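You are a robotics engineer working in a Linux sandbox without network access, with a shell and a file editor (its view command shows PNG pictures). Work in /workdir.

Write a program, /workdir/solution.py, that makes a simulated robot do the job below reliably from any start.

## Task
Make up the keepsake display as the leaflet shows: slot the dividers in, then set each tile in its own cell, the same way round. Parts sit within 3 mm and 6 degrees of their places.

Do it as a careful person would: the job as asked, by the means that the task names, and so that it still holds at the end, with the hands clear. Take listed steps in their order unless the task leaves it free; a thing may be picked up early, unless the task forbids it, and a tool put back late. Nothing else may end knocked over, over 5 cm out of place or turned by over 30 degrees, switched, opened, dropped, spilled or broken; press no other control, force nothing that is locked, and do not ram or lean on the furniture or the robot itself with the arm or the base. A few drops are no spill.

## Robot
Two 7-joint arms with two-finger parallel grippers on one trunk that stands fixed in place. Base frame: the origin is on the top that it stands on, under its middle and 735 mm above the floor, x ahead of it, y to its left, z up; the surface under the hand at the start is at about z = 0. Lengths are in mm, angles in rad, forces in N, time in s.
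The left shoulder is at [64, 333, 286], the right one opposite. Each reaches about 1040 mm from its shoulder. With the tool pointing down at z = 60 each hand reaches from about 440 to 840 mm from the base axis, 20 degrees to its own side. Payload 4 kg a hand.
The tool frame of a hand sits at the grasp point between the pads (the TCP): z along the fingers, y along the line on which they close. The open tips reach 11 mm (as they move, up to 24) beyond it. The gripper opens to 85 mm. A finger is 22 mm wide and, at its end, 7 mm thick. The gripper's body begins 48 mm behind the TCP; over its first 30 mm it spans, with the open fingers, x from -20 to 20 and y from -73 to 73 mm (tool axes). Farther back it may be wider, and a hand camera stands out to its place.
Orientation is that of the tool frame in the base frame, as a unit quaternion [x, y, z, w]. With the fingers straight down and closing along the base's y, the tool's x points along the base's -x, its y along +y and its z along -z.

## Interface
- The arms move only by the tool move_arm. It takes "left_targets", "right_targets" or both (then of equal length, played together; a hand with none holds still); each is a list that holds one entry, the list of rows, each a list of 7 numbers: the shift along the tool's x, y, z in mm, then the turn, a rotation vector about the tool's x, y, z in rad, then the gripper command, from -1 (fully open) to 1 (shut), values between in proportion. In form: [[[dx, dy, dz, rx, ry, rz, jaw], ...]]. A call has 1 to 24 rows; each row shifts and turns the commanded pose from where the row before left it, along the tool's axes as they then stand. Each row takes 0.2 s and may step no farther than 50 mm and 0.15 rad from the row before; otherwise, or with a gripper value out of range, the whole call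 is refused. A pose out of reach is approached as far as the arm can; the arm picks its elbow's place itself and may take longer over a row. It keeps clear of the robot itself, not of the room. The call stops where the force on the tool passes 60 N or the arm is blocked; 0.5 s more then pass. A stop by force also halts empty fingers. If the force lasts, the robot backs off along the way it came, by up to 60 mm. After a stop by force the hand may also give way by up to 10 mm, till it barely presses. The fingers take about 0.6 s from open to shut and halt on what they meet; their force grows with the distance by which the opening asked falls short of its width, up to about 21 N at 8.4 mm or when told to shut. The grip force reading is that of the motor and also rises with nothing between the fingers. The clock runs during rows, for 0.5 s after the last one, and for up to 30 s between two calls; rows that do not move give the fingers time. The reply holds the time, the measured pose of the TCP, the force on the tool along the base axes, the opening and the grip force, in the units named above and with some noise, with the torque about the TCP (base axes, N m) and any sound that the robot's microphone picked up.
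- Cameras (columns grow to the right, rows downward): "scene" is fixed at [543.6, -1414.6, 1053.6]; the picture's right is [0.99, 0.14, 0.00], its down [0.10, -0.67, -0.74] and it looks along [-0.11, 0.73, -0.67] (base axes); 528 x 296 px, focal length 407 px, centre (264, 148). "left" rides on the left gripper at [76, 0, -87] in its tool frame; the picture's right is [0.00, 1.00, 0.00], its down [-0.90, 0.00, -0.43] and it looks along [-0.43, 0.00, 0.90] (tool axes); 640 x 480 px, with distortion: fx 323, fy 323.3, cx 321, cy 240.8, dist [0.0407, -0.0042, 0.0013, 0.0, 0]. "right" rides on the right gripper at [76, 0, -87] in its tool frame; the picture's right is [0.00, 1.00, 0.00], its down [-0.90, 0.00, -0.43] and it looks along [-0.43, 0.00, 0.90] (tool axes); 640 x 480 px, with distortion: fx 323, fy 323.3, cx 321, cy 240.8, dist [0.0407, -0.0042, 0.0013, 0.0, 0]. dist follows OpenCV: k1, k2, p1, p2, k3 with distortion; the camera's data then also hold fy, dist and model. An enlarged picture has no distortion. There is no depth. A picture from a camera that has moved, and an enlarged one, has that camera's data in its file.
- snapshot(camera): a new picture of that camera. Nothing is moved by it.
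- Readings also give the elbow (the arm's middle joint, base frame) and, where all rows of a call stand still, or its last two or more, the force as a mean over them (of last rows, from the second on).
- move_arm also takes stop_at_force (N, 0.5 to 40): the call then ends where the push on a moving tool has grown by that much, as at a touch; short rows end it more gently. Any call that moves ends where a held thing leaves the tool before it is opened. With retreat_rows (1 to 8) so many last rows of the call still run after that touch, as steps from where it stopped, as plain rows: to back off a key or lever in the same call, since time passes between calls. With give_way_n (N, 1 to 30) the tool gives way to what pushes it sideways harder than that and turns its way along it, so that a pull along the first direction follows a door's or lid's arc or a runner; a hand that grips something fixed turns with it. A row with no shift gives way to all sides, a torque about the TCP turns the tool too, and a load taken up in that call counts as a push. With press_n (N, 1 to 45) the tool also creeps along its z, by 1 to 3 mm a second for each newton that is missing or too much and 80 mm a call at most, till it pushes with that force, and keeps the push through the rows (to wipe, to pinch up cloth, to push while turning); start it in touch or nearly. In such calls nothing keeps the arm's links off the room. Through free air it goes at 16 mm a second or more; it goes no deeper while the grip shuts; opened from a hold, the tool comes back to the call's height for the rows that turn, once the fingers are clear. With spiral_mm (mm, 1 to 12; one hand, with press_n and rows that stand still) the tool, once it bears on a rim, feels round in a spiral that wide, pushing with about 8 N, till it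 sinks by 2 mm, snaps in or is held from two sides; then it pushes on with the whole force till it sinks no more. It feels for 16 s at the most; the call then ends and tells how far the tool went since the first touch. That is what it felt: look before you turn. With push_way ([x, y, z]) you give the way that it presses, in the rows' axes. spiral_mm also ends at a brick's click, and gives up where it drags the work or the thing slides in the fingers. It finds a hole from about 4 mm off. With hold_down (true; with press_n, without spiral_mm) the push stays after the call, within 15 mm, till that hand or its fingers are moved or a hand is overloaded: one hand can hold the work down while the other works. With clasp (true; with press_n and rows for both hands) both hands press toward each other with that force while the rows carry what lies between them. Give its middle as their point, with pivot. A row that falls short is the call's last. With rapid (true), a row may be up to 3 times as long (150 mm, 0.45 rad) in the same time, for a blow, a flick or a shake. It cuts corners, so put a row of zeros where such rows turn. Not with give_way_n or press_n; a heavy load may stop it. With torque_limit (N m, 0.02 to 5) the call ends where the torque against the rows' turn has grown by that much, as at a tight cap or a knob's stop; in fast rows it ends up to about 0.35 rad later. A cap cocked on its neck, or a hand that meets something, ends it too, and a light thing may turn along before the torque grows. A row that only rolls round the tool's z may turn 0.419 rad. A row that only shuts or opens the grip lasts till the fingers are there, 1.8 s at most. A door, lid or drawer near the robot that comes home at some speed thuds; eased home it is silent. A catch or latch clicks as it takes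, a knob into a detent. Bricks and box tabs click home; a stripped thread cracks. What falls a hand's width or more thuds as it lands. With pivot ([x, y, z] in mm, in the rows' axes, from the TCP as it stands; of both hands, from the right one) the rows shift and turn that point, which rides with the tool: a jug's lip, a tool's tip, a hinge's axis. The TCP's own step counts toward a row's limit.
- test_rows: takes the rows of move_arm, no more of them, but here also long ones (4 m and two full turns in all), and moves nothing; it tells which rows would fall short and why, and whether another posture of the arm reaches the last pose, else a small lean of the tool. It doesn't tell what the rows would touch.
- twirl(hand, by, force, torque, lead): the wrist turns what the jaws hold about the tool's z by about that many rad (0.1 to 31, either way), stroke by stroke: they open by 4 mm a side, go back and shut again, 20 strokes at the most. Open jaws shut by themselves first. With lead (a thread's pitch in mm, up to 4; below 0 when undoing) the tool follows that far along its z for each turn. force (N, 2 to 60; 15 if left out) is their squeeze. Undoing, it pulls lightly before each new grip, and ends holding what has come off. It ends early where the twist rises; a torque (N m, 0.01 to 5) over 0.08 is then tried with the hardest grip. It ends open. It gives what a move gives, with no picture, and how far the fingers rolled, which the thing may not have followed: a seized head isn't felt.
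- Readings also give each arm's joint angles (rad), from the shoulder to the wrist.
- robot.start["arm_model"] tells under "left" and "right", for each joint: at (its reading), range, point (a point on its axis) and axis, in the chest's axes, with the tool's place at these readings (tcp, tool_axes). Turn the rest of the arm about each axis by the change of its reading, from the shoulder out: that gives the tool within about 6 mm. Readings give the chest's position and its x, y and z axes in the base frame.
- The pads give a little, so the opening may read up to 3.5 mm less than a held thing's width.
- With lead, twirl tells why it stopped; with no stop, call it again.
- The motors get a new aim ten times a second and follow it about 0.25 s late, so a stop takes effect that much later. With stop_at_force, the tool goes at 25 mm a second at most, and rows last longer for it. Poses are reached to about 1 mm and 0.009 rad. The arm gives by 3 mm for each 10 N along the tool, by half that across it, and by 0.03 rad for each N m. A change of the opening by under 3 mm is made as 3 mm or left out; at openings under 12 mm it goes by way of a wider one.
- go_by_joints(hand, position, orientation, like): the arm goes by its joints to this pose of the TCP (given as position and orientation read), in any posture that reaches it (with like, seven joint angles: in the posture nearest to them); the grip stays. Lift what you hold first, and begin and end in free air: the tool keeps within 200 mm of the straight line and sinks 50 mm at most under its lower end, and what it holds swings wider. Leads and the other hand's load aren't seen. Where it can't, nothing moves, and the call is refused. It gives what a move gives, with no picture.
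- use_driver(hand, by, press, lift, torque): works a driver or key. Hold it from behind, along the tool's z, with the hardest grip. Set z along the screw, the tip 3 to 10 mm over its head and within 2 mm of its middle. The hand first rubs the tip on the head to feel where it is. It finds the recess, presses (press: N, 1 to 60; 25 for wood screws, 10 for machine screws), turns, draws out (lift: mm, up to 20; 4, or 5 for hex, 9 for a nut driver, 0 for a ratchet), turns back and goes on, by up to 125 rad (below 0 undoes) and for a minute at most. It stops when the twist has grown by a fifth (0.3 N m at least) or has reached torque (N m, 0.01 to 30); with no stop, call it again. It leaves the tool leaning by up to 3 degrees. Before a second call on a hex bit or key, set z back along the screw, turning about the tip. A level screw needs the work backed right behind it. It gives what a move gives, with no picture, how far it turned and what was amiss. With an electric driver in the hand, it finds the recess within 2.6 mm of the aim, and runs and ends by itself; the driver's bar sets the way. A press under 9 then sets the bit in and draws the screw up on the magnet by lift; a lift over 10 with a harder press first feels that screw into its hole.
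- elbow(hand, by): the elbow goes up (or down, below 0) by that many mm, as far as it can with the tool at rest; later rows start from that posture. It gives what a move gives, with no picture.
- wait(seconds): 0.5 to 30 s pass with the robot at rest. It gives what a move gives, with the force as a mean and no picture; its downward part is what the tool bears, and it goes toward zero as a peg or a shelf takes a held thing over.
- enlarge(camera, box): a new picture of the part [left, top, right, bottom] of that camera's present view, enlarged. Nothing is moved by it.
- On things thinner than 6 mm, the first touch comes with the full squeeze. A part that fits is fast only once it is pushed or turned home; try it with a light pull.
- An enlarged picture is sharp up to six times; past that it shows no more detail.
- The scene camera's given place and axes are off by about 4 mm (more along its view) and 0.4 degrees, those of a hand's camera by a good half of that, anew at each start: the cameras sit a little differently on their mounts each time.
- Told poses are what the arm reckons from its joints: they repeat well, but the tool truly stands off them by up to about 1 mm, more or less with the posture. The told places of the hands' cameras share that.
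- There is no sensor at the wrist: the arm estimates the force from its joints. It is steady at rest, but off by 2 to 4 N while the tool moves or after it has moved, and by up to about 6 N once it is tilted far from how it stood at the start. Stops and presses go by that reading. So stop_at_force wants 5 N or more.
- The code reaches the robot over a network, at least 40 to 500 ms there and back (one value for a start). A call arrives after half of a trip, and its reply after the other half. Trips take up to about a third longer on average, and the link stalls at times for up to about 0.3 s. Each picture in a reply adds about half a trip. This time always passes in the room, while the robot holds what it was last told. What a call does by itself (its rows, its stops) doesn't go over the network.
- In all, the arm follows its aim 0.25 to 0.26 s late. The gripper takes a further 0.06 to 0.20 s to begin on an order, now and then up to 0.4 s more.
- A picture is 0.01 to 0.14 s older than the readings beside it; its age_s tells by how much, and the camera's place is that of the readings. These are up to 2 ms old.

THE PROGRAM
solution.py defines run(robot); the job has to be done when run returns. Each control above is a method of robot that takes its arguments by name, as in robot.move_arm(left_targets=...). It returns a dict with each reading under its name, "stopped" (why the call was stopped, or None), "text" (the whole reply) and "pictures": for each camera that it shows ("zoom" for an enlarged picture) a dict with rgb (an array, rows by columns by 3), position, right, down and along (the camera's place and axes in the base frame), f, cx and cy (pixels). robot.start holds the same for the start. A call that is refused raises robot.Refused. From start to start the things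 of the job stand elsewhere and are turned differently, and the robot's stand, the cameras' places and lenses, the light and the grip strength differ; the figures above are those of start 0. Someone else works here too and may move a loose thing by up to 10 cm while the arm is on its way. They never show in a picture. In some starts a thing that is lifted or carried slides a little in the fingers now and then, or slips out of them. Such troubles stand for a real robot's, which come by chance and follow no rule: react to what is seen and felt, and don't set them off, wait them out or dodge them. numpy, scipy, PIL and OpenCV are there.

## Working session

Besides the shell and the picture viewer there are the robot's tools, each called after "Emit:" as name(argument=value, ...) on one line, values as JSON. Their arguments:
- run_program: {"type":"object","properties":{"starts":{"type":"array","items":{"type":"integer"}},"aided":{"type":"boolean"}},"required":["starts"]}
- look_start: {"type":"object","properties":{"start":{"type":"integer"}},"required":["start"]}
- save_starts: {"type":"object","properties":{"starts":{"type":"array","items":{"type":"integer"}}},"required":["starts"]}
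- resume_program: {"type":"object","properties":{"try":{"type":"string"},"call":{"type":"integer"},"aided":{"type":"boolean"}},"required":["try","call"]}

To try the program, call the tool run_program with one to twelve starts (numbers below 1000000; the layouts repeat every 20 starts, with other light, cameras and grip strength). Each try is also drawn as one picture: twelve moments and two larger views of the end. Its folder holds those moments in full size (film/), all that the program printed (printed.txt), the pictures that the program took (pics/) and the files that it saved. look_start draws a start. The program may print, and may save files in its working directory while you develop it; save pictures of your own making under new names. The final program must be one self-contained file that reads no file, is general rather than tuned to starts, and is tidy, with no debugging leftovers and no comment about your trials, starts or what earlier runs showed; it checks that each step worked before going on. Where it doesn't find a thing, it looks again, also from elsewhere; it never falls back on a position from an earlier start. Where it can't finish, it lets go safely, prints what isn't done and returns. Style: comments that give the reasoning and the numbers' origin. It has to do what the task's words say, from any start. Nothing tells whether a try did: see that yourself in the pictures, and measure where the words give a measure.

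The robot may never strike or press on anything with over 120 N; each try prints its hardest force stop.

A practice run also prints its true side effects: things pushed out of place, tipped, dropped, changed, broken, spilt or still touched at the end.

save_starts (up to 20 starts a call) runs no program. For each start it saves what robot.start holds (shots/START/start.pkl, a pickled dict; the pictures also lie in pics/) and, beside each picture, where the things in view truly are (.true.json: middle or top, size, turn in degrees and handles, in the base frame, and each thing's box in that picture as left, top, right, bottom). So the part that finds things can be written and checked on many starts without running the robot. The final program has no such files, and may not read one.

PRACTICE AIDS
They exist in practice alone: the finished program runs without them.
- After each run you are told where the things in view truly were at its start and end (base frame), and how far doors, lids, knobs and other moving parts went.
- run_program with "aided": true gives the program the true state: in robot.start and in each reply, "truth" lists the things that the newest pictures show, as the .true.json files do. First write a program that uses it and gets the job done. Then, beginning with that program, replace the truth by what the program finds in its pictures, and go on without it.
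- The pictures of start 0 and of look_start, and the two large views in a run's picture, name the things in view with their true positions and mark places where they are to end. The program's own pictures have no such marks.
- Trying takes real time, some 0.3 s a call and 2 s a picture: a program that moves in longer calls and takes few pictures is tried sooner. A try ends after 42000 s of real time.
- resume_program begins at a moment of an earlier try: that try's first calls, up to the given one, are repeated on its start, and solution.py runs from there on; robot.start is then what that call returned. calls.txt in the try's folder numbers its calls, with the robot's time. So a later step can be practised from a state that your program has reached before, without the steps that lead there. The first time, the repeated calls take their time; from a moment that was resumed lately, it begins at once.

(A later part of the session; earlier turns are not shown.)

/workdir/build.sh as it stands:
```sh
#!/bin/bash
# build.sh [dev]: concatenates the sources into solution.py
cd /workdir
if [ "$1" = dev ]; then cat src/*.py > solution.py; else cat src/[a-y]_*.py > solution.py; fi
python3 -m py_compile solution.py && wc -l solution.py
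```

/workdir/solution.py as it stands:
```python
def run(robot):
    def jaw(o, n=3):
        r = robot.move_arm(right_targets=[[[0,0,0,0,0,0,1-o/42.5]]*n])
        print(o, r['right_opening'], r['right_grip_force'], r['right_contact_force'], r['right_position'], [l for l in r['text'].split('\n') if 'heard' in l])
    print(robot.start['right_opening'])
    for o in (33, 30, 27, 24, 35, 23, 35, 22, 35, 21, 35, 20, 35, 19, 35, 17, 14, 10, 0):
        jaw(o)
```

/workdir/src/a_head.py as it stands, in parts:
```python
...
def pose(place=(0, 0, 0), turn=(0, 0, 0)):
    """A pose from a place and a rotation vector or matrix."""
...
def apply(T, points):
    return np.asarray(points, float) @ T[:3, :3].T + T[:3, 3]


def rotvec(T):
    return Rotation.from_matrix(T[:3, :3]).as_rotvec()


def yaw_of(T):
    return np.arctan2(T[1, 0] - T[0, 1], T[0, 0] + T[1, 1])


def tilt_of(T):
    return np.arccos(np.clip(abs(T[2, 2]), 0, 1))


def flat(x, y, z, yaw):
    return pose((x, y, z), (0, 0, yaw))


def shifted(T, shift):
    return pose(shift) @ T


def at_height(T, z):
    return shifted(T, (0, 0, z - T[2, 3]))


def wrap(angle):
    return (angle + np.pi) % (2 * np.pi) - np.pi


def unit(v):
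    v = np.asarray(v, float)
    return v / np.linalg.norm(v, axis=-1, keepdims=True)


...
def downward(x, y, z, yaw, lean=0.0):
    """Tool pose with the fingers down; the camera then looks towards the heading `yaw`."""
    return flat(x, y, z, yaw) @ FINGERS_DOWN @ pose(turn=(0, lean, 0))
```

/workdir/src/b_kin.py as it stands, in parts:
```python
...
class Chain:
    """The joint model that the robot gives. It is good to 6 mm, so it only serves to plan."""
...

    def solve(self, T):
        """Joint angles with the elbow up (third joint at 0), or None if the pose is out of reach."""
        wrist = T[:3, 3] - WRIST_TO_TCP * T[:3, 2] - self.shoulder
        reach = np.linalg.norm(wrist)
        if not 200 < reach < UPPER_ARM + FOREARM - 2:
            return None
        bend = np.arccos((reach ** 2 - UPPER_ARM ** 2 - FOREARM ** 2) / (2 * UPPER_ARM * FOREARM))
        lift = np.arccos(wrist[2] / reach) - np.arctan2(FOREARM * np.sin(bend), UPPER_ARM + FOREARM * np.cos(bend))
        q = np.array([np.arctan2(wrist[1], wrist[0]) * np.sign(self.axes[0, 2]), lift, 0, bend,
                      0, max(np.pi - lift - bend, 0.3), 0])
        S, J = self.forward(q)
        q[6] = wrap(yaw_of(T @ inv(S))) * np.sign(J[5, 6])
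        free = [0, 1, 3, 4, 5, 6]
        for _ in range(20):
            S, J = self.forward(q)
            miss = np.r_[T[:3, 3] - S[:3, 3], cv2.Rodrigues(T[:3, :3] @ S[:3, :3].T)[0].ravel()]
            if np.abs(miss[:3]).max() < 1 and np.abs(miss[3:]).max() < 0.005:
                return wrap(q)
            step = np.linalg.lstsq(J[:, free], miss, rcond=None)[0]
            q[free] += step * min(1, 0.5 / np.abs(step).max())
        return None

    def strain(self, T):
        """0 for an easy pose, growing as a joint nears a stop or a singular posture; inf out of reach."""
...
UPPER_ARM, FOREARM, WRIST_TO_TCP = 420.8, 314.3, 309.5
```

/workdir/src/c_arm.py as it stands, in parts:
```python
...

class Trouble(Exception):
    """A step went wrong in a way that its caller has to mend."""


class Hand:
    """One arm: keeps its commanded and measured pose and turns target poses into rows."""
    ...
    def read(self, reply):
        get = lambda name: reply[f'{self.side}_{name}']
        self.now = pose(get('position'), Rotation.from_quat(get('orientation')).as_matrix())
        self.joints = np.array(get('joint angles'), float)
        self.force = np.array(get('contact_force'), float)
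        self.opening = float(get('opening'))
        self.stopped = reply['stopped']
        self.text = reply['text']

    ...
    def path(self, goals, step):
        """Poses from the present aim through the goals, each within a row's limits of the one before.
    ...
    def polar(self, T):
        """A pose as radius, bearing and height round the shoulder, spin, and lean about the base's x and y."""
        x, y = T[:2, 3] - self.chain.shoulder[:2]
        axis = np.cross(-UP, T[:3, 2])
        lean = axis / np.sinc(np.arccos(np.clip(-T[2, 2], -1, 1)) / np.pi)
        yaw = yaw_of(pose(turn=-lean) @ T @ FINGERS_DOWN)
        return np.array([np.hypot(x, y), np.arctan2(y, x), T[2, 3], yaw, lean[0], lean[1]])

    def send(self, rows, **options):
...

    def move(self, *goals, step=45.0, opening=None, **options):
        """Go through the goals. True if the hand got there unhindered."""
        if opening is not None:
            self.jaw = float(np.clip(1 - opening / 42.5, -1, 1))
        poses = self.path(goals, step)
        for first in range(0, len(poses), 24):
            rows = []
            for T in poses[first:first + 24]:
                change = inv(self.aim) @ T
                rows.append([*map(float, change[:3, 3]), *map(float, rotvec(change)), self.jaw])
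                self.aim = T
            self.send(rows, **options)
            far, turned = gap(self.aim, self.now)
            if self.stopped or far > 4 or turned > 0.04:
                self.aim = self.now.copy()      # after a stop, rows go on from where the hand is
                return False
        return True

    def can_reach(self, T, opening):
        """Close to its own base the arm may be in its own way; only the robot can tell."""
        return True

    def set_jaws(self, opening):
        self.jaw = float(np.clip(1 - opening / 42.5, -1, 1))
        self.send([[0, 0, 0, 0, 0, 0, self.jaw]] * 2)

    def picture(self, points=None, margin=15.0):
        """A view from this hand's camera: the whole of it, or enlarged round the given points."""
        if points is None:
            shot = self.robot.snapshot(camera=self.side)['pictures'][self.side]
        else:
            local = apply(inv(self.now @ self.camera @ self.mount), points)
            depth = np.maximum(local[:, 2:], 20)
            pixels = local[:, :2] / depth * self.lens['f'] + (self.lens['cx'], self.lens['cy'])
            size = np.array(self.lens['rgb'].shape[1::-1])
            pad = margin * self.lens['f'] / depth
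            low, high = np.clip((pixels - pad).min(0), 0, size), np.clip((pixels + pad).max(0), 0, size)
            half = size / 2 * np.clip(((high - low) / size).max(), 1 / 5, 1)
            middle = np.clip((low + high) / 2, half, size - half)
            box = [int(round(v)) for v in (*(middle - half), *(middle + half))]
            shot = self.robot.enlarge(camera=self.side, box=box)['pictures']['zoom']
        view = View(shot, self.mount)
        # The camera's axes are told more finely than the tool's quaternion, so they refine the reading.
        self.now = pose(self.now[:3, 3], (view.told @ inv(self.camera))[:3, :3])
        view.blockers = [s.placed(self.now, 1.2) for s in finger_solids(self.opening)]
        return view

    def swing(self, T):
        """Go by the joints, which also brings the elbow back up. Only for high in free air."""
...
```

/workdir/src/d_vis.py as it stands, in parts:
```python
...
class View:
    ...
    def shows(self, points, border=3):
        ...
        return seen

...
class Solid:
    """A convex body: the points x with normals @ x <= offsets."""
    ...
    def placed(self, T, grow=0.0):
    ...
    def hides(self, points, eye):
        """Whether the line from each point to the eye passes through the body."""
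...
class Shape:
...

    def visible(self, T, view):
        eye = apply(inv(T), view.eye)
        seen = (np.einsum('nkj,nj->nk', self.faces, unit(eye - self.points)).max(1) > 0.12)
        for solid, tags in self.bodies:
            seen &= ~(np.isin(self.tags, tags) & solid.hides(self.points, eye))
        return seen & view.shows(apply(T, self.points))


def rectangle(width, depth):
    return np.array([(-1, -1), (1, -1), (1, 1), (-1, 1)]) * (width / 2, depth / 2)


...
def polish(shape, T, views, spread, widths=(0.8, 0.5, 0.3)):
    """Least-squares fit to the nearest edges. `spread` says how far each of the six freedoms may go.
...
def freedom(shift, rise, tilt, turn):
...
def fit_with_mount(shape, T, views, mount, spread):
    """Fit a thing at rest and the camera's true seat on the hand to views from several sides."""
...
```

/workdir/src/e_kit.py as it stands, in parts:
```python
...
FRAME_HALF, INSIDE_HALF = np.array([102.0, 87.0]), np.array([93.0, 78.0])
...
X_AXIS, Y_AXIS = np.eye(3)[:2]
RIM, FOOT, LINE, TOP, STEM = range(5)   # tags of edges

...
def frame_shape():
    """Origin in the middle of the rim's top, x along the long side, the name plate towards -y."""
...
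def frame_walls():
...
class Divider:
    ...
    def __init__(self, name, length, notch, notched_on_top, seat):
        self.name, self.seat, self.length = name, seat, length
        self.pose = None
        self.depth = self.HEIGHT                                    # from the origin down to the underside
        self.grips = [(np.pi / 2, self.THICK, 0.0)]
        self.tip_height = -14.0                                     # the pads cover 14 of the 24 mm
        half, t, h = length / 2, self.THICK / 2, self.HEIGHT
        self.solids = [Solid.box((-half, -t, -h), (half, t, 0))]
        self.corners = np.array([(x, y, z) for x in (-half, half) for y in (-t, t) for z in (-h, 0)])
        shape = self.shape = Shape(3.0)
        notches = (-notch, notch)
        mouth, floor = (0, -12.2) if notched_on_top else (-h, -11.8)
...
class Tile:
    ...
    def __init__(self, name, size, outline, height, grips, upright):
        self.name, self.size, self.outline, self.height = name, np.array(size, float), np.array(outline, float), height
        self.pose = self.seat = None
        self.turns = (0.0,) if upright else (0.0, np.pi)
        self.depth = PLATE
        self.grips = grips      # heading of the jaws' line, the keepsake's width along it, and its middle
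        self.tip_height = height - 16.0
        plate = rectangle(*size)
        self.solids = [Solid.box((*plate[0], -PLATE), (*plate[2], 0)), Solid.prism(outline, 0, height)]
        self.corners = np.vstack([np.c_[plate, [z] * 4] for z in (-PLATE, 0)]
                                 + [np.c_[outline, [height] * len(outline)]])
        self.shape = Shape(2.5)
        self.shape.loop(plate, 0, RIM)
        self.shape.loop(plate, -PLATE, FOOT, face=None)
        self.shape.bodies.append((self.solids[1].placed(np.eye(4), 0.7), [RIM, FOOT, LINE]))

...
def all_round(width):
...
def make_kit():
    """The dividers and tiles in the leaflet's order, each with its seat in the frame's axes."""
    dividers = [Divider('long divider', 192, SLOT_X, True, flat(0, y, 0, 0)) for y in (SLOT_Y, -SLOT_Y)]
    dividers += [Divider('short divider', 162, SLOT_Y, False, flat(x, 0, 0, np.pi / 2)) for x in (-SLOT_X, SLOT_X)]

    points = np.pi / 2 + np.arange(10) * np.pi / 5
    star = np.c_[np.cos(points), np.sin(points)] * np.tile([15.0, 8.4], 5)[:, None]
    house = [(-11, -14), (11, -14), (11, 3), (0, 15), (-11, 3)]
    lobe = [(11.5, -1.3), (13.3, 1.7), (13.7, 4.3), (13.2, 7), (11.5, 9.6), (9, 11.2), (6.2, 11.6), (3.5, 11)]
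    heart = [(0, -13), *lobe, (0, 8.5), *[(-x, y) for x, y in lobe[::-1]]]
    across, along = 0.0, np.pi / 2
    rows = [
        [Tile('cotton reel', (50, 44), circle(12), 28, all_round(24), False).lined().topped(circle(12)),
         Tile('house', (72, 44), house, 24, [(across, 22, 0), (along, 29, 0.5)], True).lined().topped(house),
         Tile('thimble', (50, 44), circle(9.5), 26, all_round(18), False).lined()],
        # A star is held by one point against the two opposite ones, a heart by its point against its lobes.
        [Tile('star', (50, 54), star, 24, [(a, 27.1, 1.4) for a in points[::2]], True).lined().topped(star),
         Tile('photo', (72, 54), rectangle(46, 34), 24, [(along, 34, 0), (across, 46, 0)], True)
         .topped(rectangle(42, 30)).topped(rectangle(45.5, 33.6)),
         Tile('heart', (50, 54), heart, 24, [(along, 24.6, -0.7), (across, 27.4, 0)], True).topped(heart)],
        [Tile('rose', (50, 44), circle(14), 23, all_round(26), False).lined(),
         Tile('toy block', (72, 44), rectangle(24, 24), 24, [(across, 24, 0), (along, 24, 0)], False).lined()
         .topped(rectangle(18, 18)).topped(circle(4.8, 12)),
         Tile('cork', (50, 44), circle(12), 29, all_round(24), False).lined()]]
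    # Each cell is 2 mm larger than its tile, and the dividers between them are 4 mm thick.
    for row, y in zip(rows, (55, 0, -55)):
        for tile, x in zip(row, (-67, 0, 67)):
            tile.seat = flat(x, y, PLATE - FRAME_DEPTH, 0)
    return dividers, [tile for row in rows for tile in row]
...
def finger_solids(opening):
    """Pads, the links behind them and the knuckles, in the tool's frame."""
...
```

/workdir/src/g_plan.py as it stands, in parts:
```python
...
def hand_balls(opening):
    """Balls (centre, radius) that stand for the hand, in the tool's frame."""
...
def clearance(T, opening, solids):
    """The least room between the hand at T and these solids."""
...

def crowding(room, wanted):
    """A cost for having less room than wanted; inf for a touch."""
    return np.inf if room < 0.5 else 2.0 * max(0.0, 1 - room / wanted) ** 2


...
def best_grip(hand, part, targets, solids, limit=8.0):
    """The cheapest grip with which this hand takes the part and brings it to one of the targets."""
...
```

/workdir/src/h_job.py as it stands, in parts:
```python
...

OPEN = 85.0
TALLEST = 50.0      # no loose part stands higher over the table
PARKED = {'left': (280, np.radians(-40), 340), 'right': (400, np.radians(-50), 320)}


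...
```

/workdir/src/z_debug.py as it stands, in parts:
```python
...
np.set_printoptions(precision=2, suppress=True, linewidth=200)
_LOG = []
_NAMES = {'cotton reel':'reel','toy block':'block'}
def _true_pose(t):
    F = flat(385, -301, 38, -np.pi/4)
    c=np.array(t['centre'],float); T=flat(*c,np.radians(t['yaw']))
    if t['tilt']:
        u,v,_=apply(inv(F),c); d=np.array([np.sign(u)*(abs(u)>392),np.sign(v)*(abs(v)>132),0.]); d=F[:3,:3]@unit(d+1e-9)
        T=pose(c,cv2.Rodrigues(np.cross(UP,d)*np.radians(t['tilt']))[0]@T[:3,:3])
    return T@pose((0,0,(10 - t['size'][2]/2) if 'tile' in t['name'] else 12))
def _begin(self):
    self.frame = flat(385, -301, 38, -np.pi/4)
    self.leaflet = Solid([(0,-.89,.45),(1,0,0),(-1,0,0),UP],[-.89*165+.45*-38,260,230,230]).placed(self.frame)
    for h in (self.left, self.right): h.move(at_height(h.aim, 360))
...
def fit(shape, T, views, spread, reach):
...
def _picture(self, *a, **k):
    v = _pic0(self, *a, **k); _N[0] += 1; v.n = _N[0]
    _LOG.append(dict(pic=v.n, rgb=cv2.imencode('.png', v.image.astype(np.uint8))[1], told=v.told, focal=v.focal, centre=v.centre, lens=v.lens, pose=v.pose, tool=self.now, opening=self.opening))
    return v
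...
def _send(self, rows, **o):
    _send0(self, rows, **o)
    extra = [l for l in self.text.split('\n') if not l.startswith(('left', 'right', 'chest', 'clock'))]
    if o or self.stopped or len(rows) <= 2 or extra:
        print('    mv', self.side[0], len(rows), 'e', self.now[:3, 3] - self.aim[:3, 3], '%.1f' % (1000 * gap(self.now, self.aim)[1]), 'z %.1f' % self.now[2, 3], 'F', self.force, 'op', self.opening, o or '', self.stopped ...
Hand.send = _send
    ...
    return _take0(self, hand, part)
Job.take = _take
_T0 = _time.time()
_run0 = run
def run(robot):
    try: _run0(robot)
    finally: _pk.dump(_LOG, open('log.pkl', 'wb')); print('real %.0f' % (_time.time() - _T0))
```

View /workdir/v/a.png

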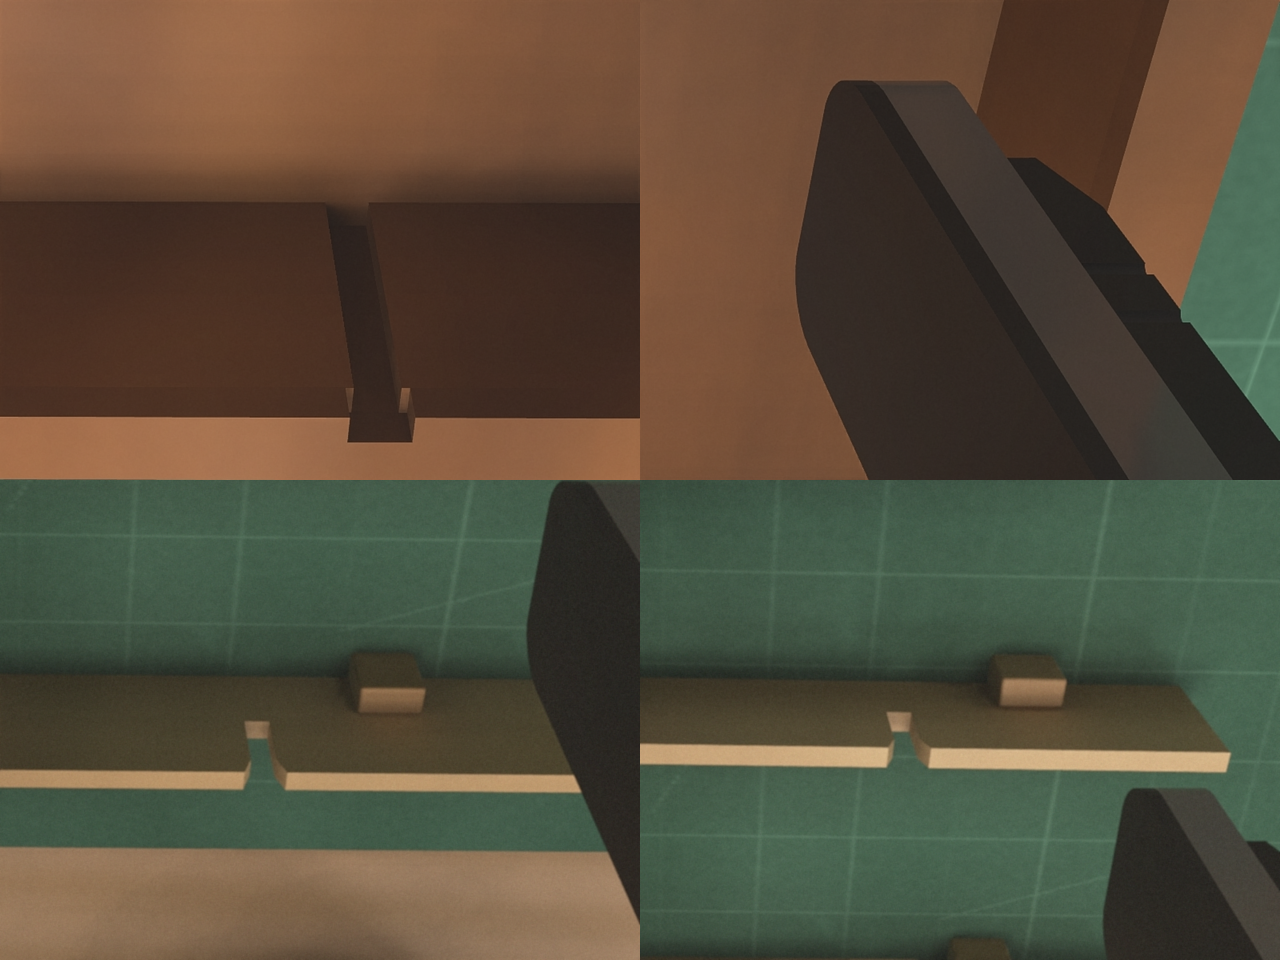

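```bash
cd /workdir && python3 - <<'E'
import re
s=open('src/c_arm.py').read()
old=s[s.index("        poses = self.path(goals, step)\n        for first"):s.index("    def picture(")]
new='''        poses = self.path(goals, step)
        for first in range(0, len(poses), 24):
            starts = [self.aim, *poses[first:first + 24]]
            changes = [inv(a) @ b for a, b in zip(starts, starts[1:])]
            rows = np.array([[*change[:3, 3], *rotvec(change), self.jaw] for change in changes])
            self.send(rows.tolist(), **options)
            self.aim = starts[-1]
            if self.stopped:
                # The commanded pose then lies on the rows' line, as far along as the tool got.
                line = [T @ pose(part * row[:3], part * row[3:6]) for T, row in zip(starts, rows)
                        for part in np.linspace(0, 1, 16)]
                self.aim = min(line, key=lambda T: np.dot(gap(T, self.now), (1, 100)))
            far, turned = gap(self.aim, self.now)
            if far > 6 or turned > 0.05:
                self.aim = self.now.copy()
                return False
            if self.stopped:
                return False
        return True

    def can_reach(self, T, opening):
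        """Close to its own base the arm may be in its own way; only the robot can tell."""
        return True

    def set_jaws(self, *openings):
        """Drive the jaws to these openings in turn."""
        commands = [float(np.clip(1 - opening / 42.5, -1, 1)) for opening in openings]
        self.jaw = commands[-1]
        self.send([[0, 0, 0, 0, 0, 0, command] for command in commands + [self.jaw]])

    def grasp(self, width):
        """Close on something of about this width. True if it is there.

        The squeeze is 2.5 N for each mm asked under the width. A keepsake may crack or give at the
        full 21 N, so the jaws step up to it and stop at 10 N. Thin things get the full squeeze anyway.
        """
        if width < 6:
            self.set_jaws(0)
        else:
            self.set_jaws(width + 2.2, width - 0.9, width - 4)
        return self.holding() and abs(self.opening - width) < 3

    def holding(self):
        return self.opening > 42.5 * (1 - self.jaw) + 1.6

    def body(self, T=None):
        """Balls that stand for the whole arm, as it is now or with the tool at T."""
        joints = self.joints if T is None else self.chain.solve(T)
        T = self.now if T is None else T
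        hand = hand_balls(OPEN)
        balls = np.c_[apply(T, hand[:, :3]), hand[:, 3]]
        if joints is None:
            return balls
        ends = [self.chain.shoulder, self.chain.elbow(joints), T[:3, 3] - WRIST_TO_TCP * T[:3, 2]]
        links = np.vstack([np.linspace(a, b, 7) for a, b in zip(ends, ends[1:])])
        return np.vstack([balls, np.c_[links, [55] * len(links)]])

'''
s=s.replace(old,new)
s=s.replace("        self.stopped = reply['stopped']","        self.grip_force = float(get('grip_force'))\n        self.stopped = reply['stopped']")
s=s.replace("class Trouble(Exception):","OPEN = 85.0\n\n\nclass Trouble(Exception):")
open('src/c_arm.py','w').write(s)
s=open('src/b_kin.py').read()
s=s.replace("    def solve(self, T):",'''    def elbow(self, joints):
        lift, heading = joints[1], joints[0] * np.sign(self.axes[0, 2])
        return self.shoulder + UPPER_ARM * np.array([np.sin(lift) * np.cos(heading), np.sin(lift) * np.sin(heading),
                                                     np.cos(lift)])

    def solve(self, T):''')
open('src/b_kin.py','w').write(s)
s=open('src/d_vis.py').read()
old=s[s.index("    def visible(self, T, view):"):s.index("def rectangle(")]
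new='''    def facing(self, T, eye):
        """Which points the thing itself lets an eye see."""
        eye = apply(inv(T), eye)
        seen = (np.einsum('nkj,nj->nk', self.faces, unit(eye - self.points)).max(1) > 0.12)
        for solid, tags in self.bodies:
            seen &= ~(np.isin(self.tags, tags) & solid.hides(self.points, eye))
        return seen

    def visible(self, T, view):
        return self.facing(T, view.eye) & view.shows(apply(T, self.points))


'''
s=s.replace(old,new)
open('src/d_vis.py','w').write(s)
s=open('src/e_kit.py').read()
s=s.replace("all_round(18)","all_round(19)").replace("all_round(26)","all_round(24)")
open('src/e_kit.py','w').write(s)
E
cat > m8.py <<'E'
exec(open('dev.py').read())
st=pickle.load(open('shots/0/start.pkl','rb'))
for side in ('left','right'):
    c=Chain(st,side); print(c.elbow(np.array(st[side+'_joint angles'])), st[side+'_elbow'], c.shoulder)
E
python3 m8.py
```

```text
[175.856 188.773 664.891] [180.2, 191.9, 664.9] [ 59.9 329.9 285.8]
[ 163.491 -282.841  690.903] [171.9, -288.0, 689.0] [  59.9 -330.1  285.8]
```

```bash
cd /workdir && cat > src/h_job.py <<'E'


# ---------------------------------------------------------------- the job

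TALLEST = 50.0      # no loose part stands higher over the table
PARKED = {'left': (280, np.radians(-40), 340), 'right': (400, np.radians(-50), 320)}


class Job:
    def __init__(self, robot):
        self.left, self.right = self.hands = Hand(robot, 'left'), Hand(robot, 'right')
        self.dividers, self.tiles = make_kit()
        self.parts = self.dividers + self.tiles
        self.frame_shape = frame_shape()
        self.frame = None
        self.leaflet = None

    def other(self, hand):
        return self.left if hand is self.right else self.right

    def solids(self, but=None):
        """Everything known that a hand has to keep off."""
        found = [Solid([UP], [0.0])]
        if self.frame is not None:
            found += [wall.placed(self.frame) for wall in frame_walls()]
        if self.leaflet is not None:
            found.append(self.leaflet)
        for part in self.parts:
            if part is not but and part.pose is not None:
                found += [solid.placed(part.pose) for solid in part.solids]
        return found

    # ------------------------------------------------------------ getting about

    def travel(self, hand, goal, load=None, opening=None):
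        """Up, across and down to the goal, low but over everything. `load`: a held thing's corners, tool frame."""
        balls = hand_balls(hand.opening)
        lowest = balls[:, :3] if load is None else np.vstack([balls[:, :3], load])
        way = hand.path([at_height(goal, hand.aim[2, 3])], 45.0)
        needed = TALLEST + 14 + max(T[2, 3] - apply(T, lowest)[:, 2].min() for T in [hand.aim, *way])
        while self.leaflet is not None and needed < 330 and min(
                clearance(at_height(T, needed), OPEN, [self.leaflet]) for T in way[:-1] or way) < 5:
            needed += 30
        goals = [at_height(hand.aim, needed)] if hand.aim[2, 3] < needed - 1 else []
        goals += [at_height(goal, needed)] if goal[2, 3] < needed - 1 else []
        other = self.other(hand).body()
        if min(room_between(hand.body(T), other) for T in hand.path([*goals, goal], 45.0)[::-3]) < 35:
            self.park(self.other(hand))
        if not hand.move(*goals, goal, opening=opening):
            raise Trouble(f'the {hand.side} hand did not arrive ({hand.stopped})')

    def park(self, hand):
        radius, bearing, z = PARKED[hand.side]
        x, y = hand.chain.shoulder[:2] + radius * np.array([np.cos(bearing), np.sin(bearing)])
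        goal = downward(x, y, z, bearing + np.pi)
        if gap(goal, hand.now)[0] > 10:
            hand.move(at_height(hand.aim, max(hand.aim[2, 3], 200)), opening=OPEN)
            if not hand.swing(goal):
                hand.move(at_height(hand.aim, z), goal)

    def viewpoint(self, hand, point, height=175.0, avoid_yaws=()):
        """A tool pose from which the hand's camera sees this point from above, clear of the fingers."""
        best, solids = (np.inf, None), self.solids()
        options = [(abs(lean) * 2 + (off - 55) / 150, yaw, off, lean) for yaw in np.arange(12) * np.pi / 6
                   for off in (55, 100, 145) for lean in (0, -0.25, 0.25)]
        for cost, yaw, off, lean in sorted(options):
            if cost >= best[0]:
                break
            if abs(np.arctan2(off, height) + lean - 0.35) > 0.42 or any(abs(wrap(yaw - y)) < 1.0 for y in avoid_yaws):
                continue
            T = downward(0, 0, 0, yaw, lean)
            eye = point + (-off * np.cos(yaw), -off * np.sin(yaw), height)
            T = shifted(T, eye - apply(T, hand.camera[:3, 3]))
            cost += hand.chain.strain(T) + 0.1 * abs(wrap(yaw_of(T @ inv(hand.aim))))
            if cost < best[0]:
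                cost += crowding(clearance(T, OPEN, solids), 25.0)
            if cost < best[0] and hand.can_reach(T, OPEN):
                best = (cost, T)
        if best[1] is None:
            raise Trouble(f'the {hand.side} hand cannot look at {np.round(point)}')
        return best[1]

    # ------------------------------------------------------------ the frame and the cameras

    def calibrate(self, hand):
        """Look at the frame from three sides: that gives both its pose and the camera's true seat."""
        views, yaws = [], []
        for _ in range(3):
            T = self.viewpoint(hand, self.frame[:3, 3], 200.0, yaws)
            yaws.append(hand.polar(T)[3])
            self.travel(hand, T)
            views.append(hand.picture(apply(self.frame, RIM_CORNERS), 8))
        guess, _ = fit(self.frame_shape, self.frame, views[:1], freedom(6, 0.1, 0.001, 0.03), 12)
        hand.frame, hand.mount, support = fit_with_mount(self.frame_shape, guess, views, hand.mount,
                                                         freedom(8, 0.3, 0.002, 0.05))
        if support < 0.6:
            raise Trouble('the frame could not be measured')

    def see_frame(self, view, frame, hiding, doubt):
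        """The frame's pose in this one view, from a guess that is good to `doubt` mm."""
        kept = view.blockers
        view.blockers = kept + hiding
        found, _ = polish(self.frame_shape, frame, [view], freedom(doubt, doubt / 2, 0.001, doubt / 200))
        view.blockers = kept
        return found

    def look_at(self, hand, part, points, margin):
        """A view of the points that knows which other things stand in the way of the part."""
        view = hand.picture(points, margin)
        for other in self.tiles:
            if other is not part and other.pose is not None:
                view.blockers.append(other.solids[1].placed(other.pose, 0.7))
        return view

    # ------------------------------------------------------------ taking a part

    def seats(self, hand, part):
        return [hand.frame @ part.seat @ flat(0, 0, 0, turn) for turn in part.turns]

    def take(self, hand, part):
        """Measure the part, take it and lift it off. Returns its pose in the tool's frame."""
        is_tile = isinstance(part, Tile)
        self.rough(part)
        self.travel(hand, self.viewpoint(hand, part.pose[:3, 3]), opening=OPEN)
        first = self.look_at(hand, part, apply(part.pose, part.corners), 20)
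        spread = freedom(3, 2, 0.08, 0.05) if is_tile else freedom(3, 0.5, 0.002, 0.03)
        part.pose, support = fit(part.shape, part.pose, [first], spread, 7)
        if support < 0.5:
            raise Trouble(f'the {part.name} is not where it was seen')
        solids = self.solids(part) + [part.solids[0].placed(part.pose)] * is_tile
        _, grip, _ = best_grip(hand, part, self.seats(hand, part), solids)
        if grip is None:
            raise Trouble(f'the {part.name} is out of reach')
        self.travel(hand, part.pose @ grip.askew @ pose((0, 0, -45)))
        second = self.look_at(hand, part, apply(part.pose, part.corners), 20)
        seen, support = fit(part.shape, part.pose, [second], spread / 2, 4)
        if support < 0.5 or gap(seen, part.pose)[0] > 3:
            raise Trouble(f'the {part.name} has moved')
        part.pose, _ = polish(part.shape, seen, [first, second], spread)
        pick = part.pose @ grip.askew
        hand.set_jaws(grip.opening)
        if not hand.move(pick @ pose((0, 0, -22))) or not hand.move(pick, step=3.0, stop_at_force=8):
            raise Trouble(f'the fingers met something on the way to the {part.name}')
        if not hand.grasp(grip.width):
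            hand.set_jaws(grip.opening)
            raise Trouble(f'the {part.name} is not between the fingers')
        held = inv(hand.now) @ part.pose
        # The pads centre the part between them and set it square to them.
        expected = inv(grip.tool)
        held = pose((held[0, 3], expected[1, 3], held[2, 3]), expected[:3, :3])
        hand.move(shifted(hand.aim, (0, 0, 16)), step=6.0)
        return held

    # ------------------------------------------------------------ putting it in

    def watch(self, hand, part, held):
        """Bring the idle hand's camera to where it sees the held part from another side.

        The holding hand's own camera tells little of how deep the part hangs or how it tilts.
        """
        helper, T = self.other(hand), hand.now @ held
        middle, points = T[:3, 3], apply(T, part.shape.points)
        fingers = [s.placed(hand.now) for s in finger_solids(hand.opening)]
        own_sight = unit(apply(hand.now, hand.camera[:3, 3]) - middle)
        busy, solids = hand.body(), self.solids()

        def poor_view(eye):
            seen = part.shape.facing(T, eye) & ~np.any([s.hides(points, eye) for s in fingers], 0)
            return 4 * (1 - seen.mean()) + 3 * max(0.0, own_sight @ unit(eye - middle) - 0.6)

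        def awkward(tool):
            return (helper.chain.strain(tool) + tilt_of(tool) ** 2 + crowding(clearance(tool, OPEN, solids), 40)
                    + crowding(room_between(helper.body(tool), busy) - 35, 60))

        best = (np.inf, None)
        camera = helper.now @ helper.camera
        if unit(apply(inv(camera), middle)) @ CLEAR_SIGHT > 0.95:
            best = (poor_view(camera[:3, 3]) + awkward(helper.aim) - 0.6, helper.aim)
        eyes = [middle + (far * np.cos(bearing), far * np.sin(bearing), 250)
                for bearing in np.arange(18) * np.pi / 9 for far in (250, 330)]
        for cost, i in sorted((poor_view(eye), i) for i, eye in enumerate(eyes)):
            for heading in np.arange(8) * np.pi / 4:
                tool = aimed(helper, eyes[i], middle, heading)
                if cost + tilt_of(tool) ** 2 < best[0] and helper.chain.strain(tool) < best[0] - cost:
                    best = min(best, (cost + awkward(tool), tool), key=lambda option: option[0])
        if best[1] is None or best[1] is not helper.aim and not helper.swing(best[1]):
            raise Trouble(f'there is no place to watch the {part.name} from')

    def both_views(self, hand, part, T, doubt):
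        """Pictures of the part at T from both hands, and the frame as the first of them shows it."""
        helper = self.other(hand)
        corners = apply(T, part.corners)
        body = [s.placed(T, doubt) for s in part.solids]
        own = self.look_at(hand, part, corners, 28 if isinstance(part, Tile) else 12)
        frame = self.see_frame(own, hand.frame, body, 0.4)
        side = self.look_at(helper, part, np.vstack([corners, apply(frame, RIM_CORNERS)]), 5)
        side.blockers += hand.solids()
        # The two arms' errors differ; the frame, which both see, ties the side view to this hand.
        side.pose = frame @ inv(self.see_frame(side, helper.frame, body, 1.5)) @ side.pose
        walls = [wall.placed(frame, -0.3) for wall in frame_walls()]
        walls += [d.solids[0].placed(d.pose) for d in self.dividers if d.seated and d is not part]
        for view in (own, side):
            view.blockers += walls
        return [own, side], frame

    def sight(self, hand, part, held, doubt):
        """Measure the held part and the frame in the same pictures. Returns the part in the tool, and the frame."""
        if not hand.holding():
            raise Trouble(f'the {part.name} has slipped out')
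        views, frame = self.both_views(hand, part, hand.now @ held, doubt)
        size = np.abs(part.corners).max()
        seen, support = fit(part.shape, hand.now @ held, views, freedom(doubt, doubt, doubt / size, doubt / size),
                            3 * doubt)
        if support < 0.5:
            raise Trouble(f'the {part.name} cannot be seen in the fingers')
        return inv(hand.now) @ seen, frame

    def insert(self, hand, part, held):
        is_tile = isinstance(part, Tile)
        turn = min(part.turns, key=lambda a: hand.chain.strain(hand.frame @ part.seat @ flat(0, 0, 0, a) @ inv(held)))
        seat = part.seat @ flat(0, 0, 0, turn)
        rim = part.depth - seat[2, 3]       # how high over its seat the part is when its underside meets the rim
        underside = part.corners[part.corners[:, 2] == -part.depth]
        frame = hand.frame
        over = lambda height: shifted(frame @ seat, (0, 0, height)) @ inv(held)
        self.travel(hand, over(rim + 16), apply(held, part.corners))
        part.pose = None
        self.watch(hand, part, held)
        for attempt in range(6):
            held, frame = self.sight(hand, part, held, 3.0)
            hand.move(over(rim + 4), step=6.0, stop_at_force=8)
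            held, frame = self.sight(hand, part, held, 1.0)
            bias = self.line_up(hand, over(rim + 2), apply(held, underside))
            went = hand.move(bias @ over(rim - 6), step=1.4, stop_at_force=6)
            held, _ = self.sight(hand, part, held, 2.0)
            if went and apply(inv(frame) @ hand.now @ held, underside)[:, 2].max() < -3.5:
                break
            hand.move(shifted(hand.aim, (0, 0, 18)), step=5.0)
        else:
            raise Trouble(f'the {part.name} does not go in')
        release = hand.opening + 7
        stop = 0.5 if is_tile else -1.0
        if is_tile:
            walls = [w.placed(frame) for w in frame_walls()] + [d.solids[0].placed(d.pose) for d in self.dividers]
            while clearance(over(stop), release, walls) < 1.5 and stop < rim - 6:
                stop += 1
        hand.move(shifted(hand.aim, (0, 0, over(stop)[2, 3] - hand.now[2, 3])), step=2.0,
                  stop_at_force=7 if is_tile else 20)
        part.pose = hand.now @ held
        hand.set_jaws(release)
        hand.move(hand.aim @ pose((0, 0, -20)), step=8.0)
        hand.move(shifted(hand.aim, (0, 0, 35)), opening=OPEN)
        views, frame = self.both_views(hand, part, frame @ seat, 1.0)
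        part.pose, support = fit(part.shape, frame @ seat, views, freedom(1, 2, 0.03, 0.02), 4)
        self.report(part, frame @ seat, support)
        if support < 0.45:
            raise Trouble(f'the {part.name} does not sit right')
        part.pose, part.seated = frame @ seat, True

    def line_up(self, hand, goal, corners):
        """Bring the tool to the goal more finely than one move does. Returns the offset that aims need."""
        bias = np.eye(4)
        hand.move(goal, step=6.0)
        for _ in range(3):
            miss = (apply(hand.now, corners) - apply(goal, corners))[:, :2]
            if np.abs(miss).max() < 0.65:
                break
            bias = pose(0.5 * (goal[:3, 3] - hand.now[:3, 3]) * (1, 1, 0)) @ bias
            # The arm passes over changes of aim under a millimetre, so the hand bobs up and comes anew.
            hand.move(bias @ shifted(goal, (0, 0, 3)), bias @ goal)
        return bias

    def place(self, part):
        hand = self.left if part.name == 'long divider' else self.right
        for attempt in range(4):
            try:
                if abs(hand.joints[2]) > 0.35:
                    hand.move(at_height(hand.aim, max(hand.aim[2, 3], 160)))
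                    hand.swing(hand.aim)
                self.insert(hand, part, self.take(hand, part))
                return
            except Trouble as trouble:
                self.note(hand, part, trouble)
                if hand.holding():
                    raise
                hand.move(shifted(hand.aim, (0, 0, 50)), opening=OPEN)

    def run(self):
        self.begin()
        for part in self.parts:
            self.place(part)
            if isinstance(part, Divider) and not part.seated:
                break
        for hand in self.hands:
            self.park(hand)


CLEAR_SIGHT = unit((0, -0.15, 1))       # in a hand camera's axes: the part of its picture that the fingers leave free


def aimed(hand, eye, point, heading):
    """The tool pose that has its camera at `eye` and the point in the clear upper part of its picture."""
    T = downward(0, 0, 0, heading)
    sight = (T @ hand.camera)[:3, :3] @ CLEAR_SIGHT
    wanted = unit(point - eye)
    T = pose(turn=unit(np.cross(sight, wanted)) * np.arccos(np.clip(sight @ wanted, -1, 1))) @ T
    return shifted(T, eye - apply(T, hand.camera[:3, 3]))


def run(robot):
    Job(robot).run()
E
python3 - <<'E'
s=open('/workdir/src/c_arm.py').read()
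s=s.replace("        view.blockers = [s.placed(self.now, 1.2) for s in finger_solids(self.opening)]\n","        view.blockers = self.solids()\n")
s=s.replace("    def body(self, T=None):",'''    def solids(self):
        return [solid.placed(self.now, 1.2) for solid in finger_solids(self.opening)]

    def body(self, T=None):''')
open('/workdir/src/c_arm.py','w').write(s)
s=open('/workdir/src/e_kit.py').read()
s=s.replace("        self.pose = None\n","        self.pose, self.seated = None, False\n").replace("        self.pose = self.seat = None\n","        self.pose, self.seat, self.seated = None, None, False\n")
s=s.replace("RIM, FOOT, LINE, TOP, STEM =","RIM_CORNERS = np.c_[rectangle(*2 * FRAME_HALF), np.zeros(4)]\nRIM, FOOT, LINE, TOP, STEM =")
open('/workdir/src/e_kit.py','w').write(s)
s=open('/workdir/src/g_plan.py').read()
s=s.replace("def crowding(",'''def room_between(balls, others):
    return (np.linalg.norm(balls[:, None, :3] - others[:, :3], axis=2) - balls[:, 3:] - others[:, 3]).min()


def crowding(''')
open('/workdir/src/g_plan.py','w').write(s)
s=open('/workdir/src/z_debug.py').read()
s=s.replace("_LOG = []\n","""_LOG = []
import builtins as _bi, traceback as _tb
_OUT = open('log.txt', 'w')
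def print(*a, **k): _bi.print(*a, file=_OUT, flush=True)
def _note(self, hand, part, trouble):
    _bi.print('T:', str(trouble)[:110]); print('TROUBLE', trouble)
    r = self.left.robot.snapshot(camera='scene')
    r2 = self.left.robot.snapshot(camera=hand.side)
    for t in r['truth'] + r2['truth']:
        if _NAMES.get(part.name, part.name) in t['name']: print('   truth', t['name'], t['centre'], t['yaw'], t['tilt'])
Job.note = _note
""")
s=s.replace("'op', self.opening,","'op', self.opening, self.grip_force,")
s=s.replace("    try: _run0(robot)\n","    try: _run0(robot)\n    except Exception as e: _bi.print('EXC', repr(e)[:100]); print(_tb.format_exc())\n")
s=s.replace("Job.take = _take","""Job.take = _take
_swing0 = Hand.swing
def _swing(self, T):
    ok = _swing0(self, T); print('    swing', self.side[0], ok, T[:3, 3], self.now[:3, 3] - T[:3, 3], 'tilt %.0f' % np.degrees(tilt_of(T)), self.stopped or '')
    return ok
Hand.swing = _swing""")
s=s.replace("cv2.imencode('.png', v.image.astype(np.uint8))[1]","cv2.imencode('.jpg', v.image.astype(np.uint8), [1, 97, cv2.IMWRITE_JPEG_SAMPLING_FACTOR, cv2.IMWRITE_JPEG_SAMPLING_FACTOR_444])[1]")
open('/workdir/src/z_debug.py','w').write(s)
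E
./build.sh dev; df -h /workdir | tail -1; nproc
```

```text
1225 solution.py
/dev/vda        252G  1.7G   80G   3% /
2
```

Emit:
run_program(starts=[10], aided=true)

```text
start 10: the program ran to its end; ended at 240 s after 155 calls; force stops 0; side effects: pt reel is still touched; picture: runs/009_start10/film.png
truly, at the start (base frame, mm): long divider middle [110.0, -187.0, 21.0], turned -45.0 degrees; long divider middle [159.0, -138.0, 21.0], turned -45.0 degrees; short divider middle [209.0, -88.0, 21.0], turned -45.0 degrees; short divider middle [258.0, -39.0, 21.0], turned -45.0 degrees; cotton reel tile middle [409.0, -495.0, 28.0], turned -25.0 degrees; wooden house tile middle [789.0, -454.0, 23.0], turned -17.0 degrees; thimble tile middle [648.0, -564.0, 27.0], turned -45.0 degrees; wooden star tile middle [555.0, -353.0, 26.0], turned 128.0 degrees; holiday photo tile middle [574.0, -580.0, 26.0], turned -43.0 degrees; wooden heart tile middle [535.0, -707.0, 22.0], turned -31.0 degrees; paper rose tile middle [723.0, -537.0, 26.0], turned -38.0 degrees; toy block tile middle [580.0, -495.0, 26.0], turned -45.0 degrees; party cork tile middle [509.0, -424.0, 29.0], turned -45.0 degrees; keepsake display leaflet middle [591.0, -118.0, 133.0], turned -44.0 degrees; keepsake frame middle [385.0, -301.0, 24.0], turned -45.0 degrees; project board middle [385.0, -301.0, 10.0], turned -45.0 degrees
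truly, at the end (base frame, mm): long divider middle [365.0, -321.0, 26.0], turned -45.0 degrees; long divider middle [407.0, -279.0, 26.0], turned -45.0 degrees; short divider middle [414.0, -327.0, 26.0], turned -135.0 degrees; short divider middle [358.0, -273.0, 26.0], turned -135.0 degrees; cotton reel tile middle [376.0, -213.0, 74.0], turned 135.0 degrees; wooden house tile middle [789.0, -454.0, 23.0], turned -17.0 degrees; thimble tile middle [648.0, -564.0, 27.0], turned -45.0 degrees; wooden star tile middle [555.0, -353.0, 26.0], turned 128.0 degrees; holiday photo tile middle [574.0, -580.0, 26.0], turned -42.0 degrees; wooden heart tile middle [535.0, -707.0, 22.0], turned -31.0 degrees; paper rose tile middle [723.0, -537.0, 26.0], turned -38.0 degrees; toy block tile middle [580.0, -495.0, 26.0], turned -45.0 degrees; party cork tile middle [509.0, -424.0, 29.0], turned -45.0 degrees; keepsake frame middle [385.0, -301.0, 24.0], turned -45.0 degrees; project board middle [385.0, -301.0, 10.0], turned -45.0 degrees; keepsake display leaflet middle [591.0, -118.0, 133.0], turned -44.0 degrees
T: there is no place to watch the cotton reel from
EXC Trouble('there is no place to watch the cotton reel from')
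```

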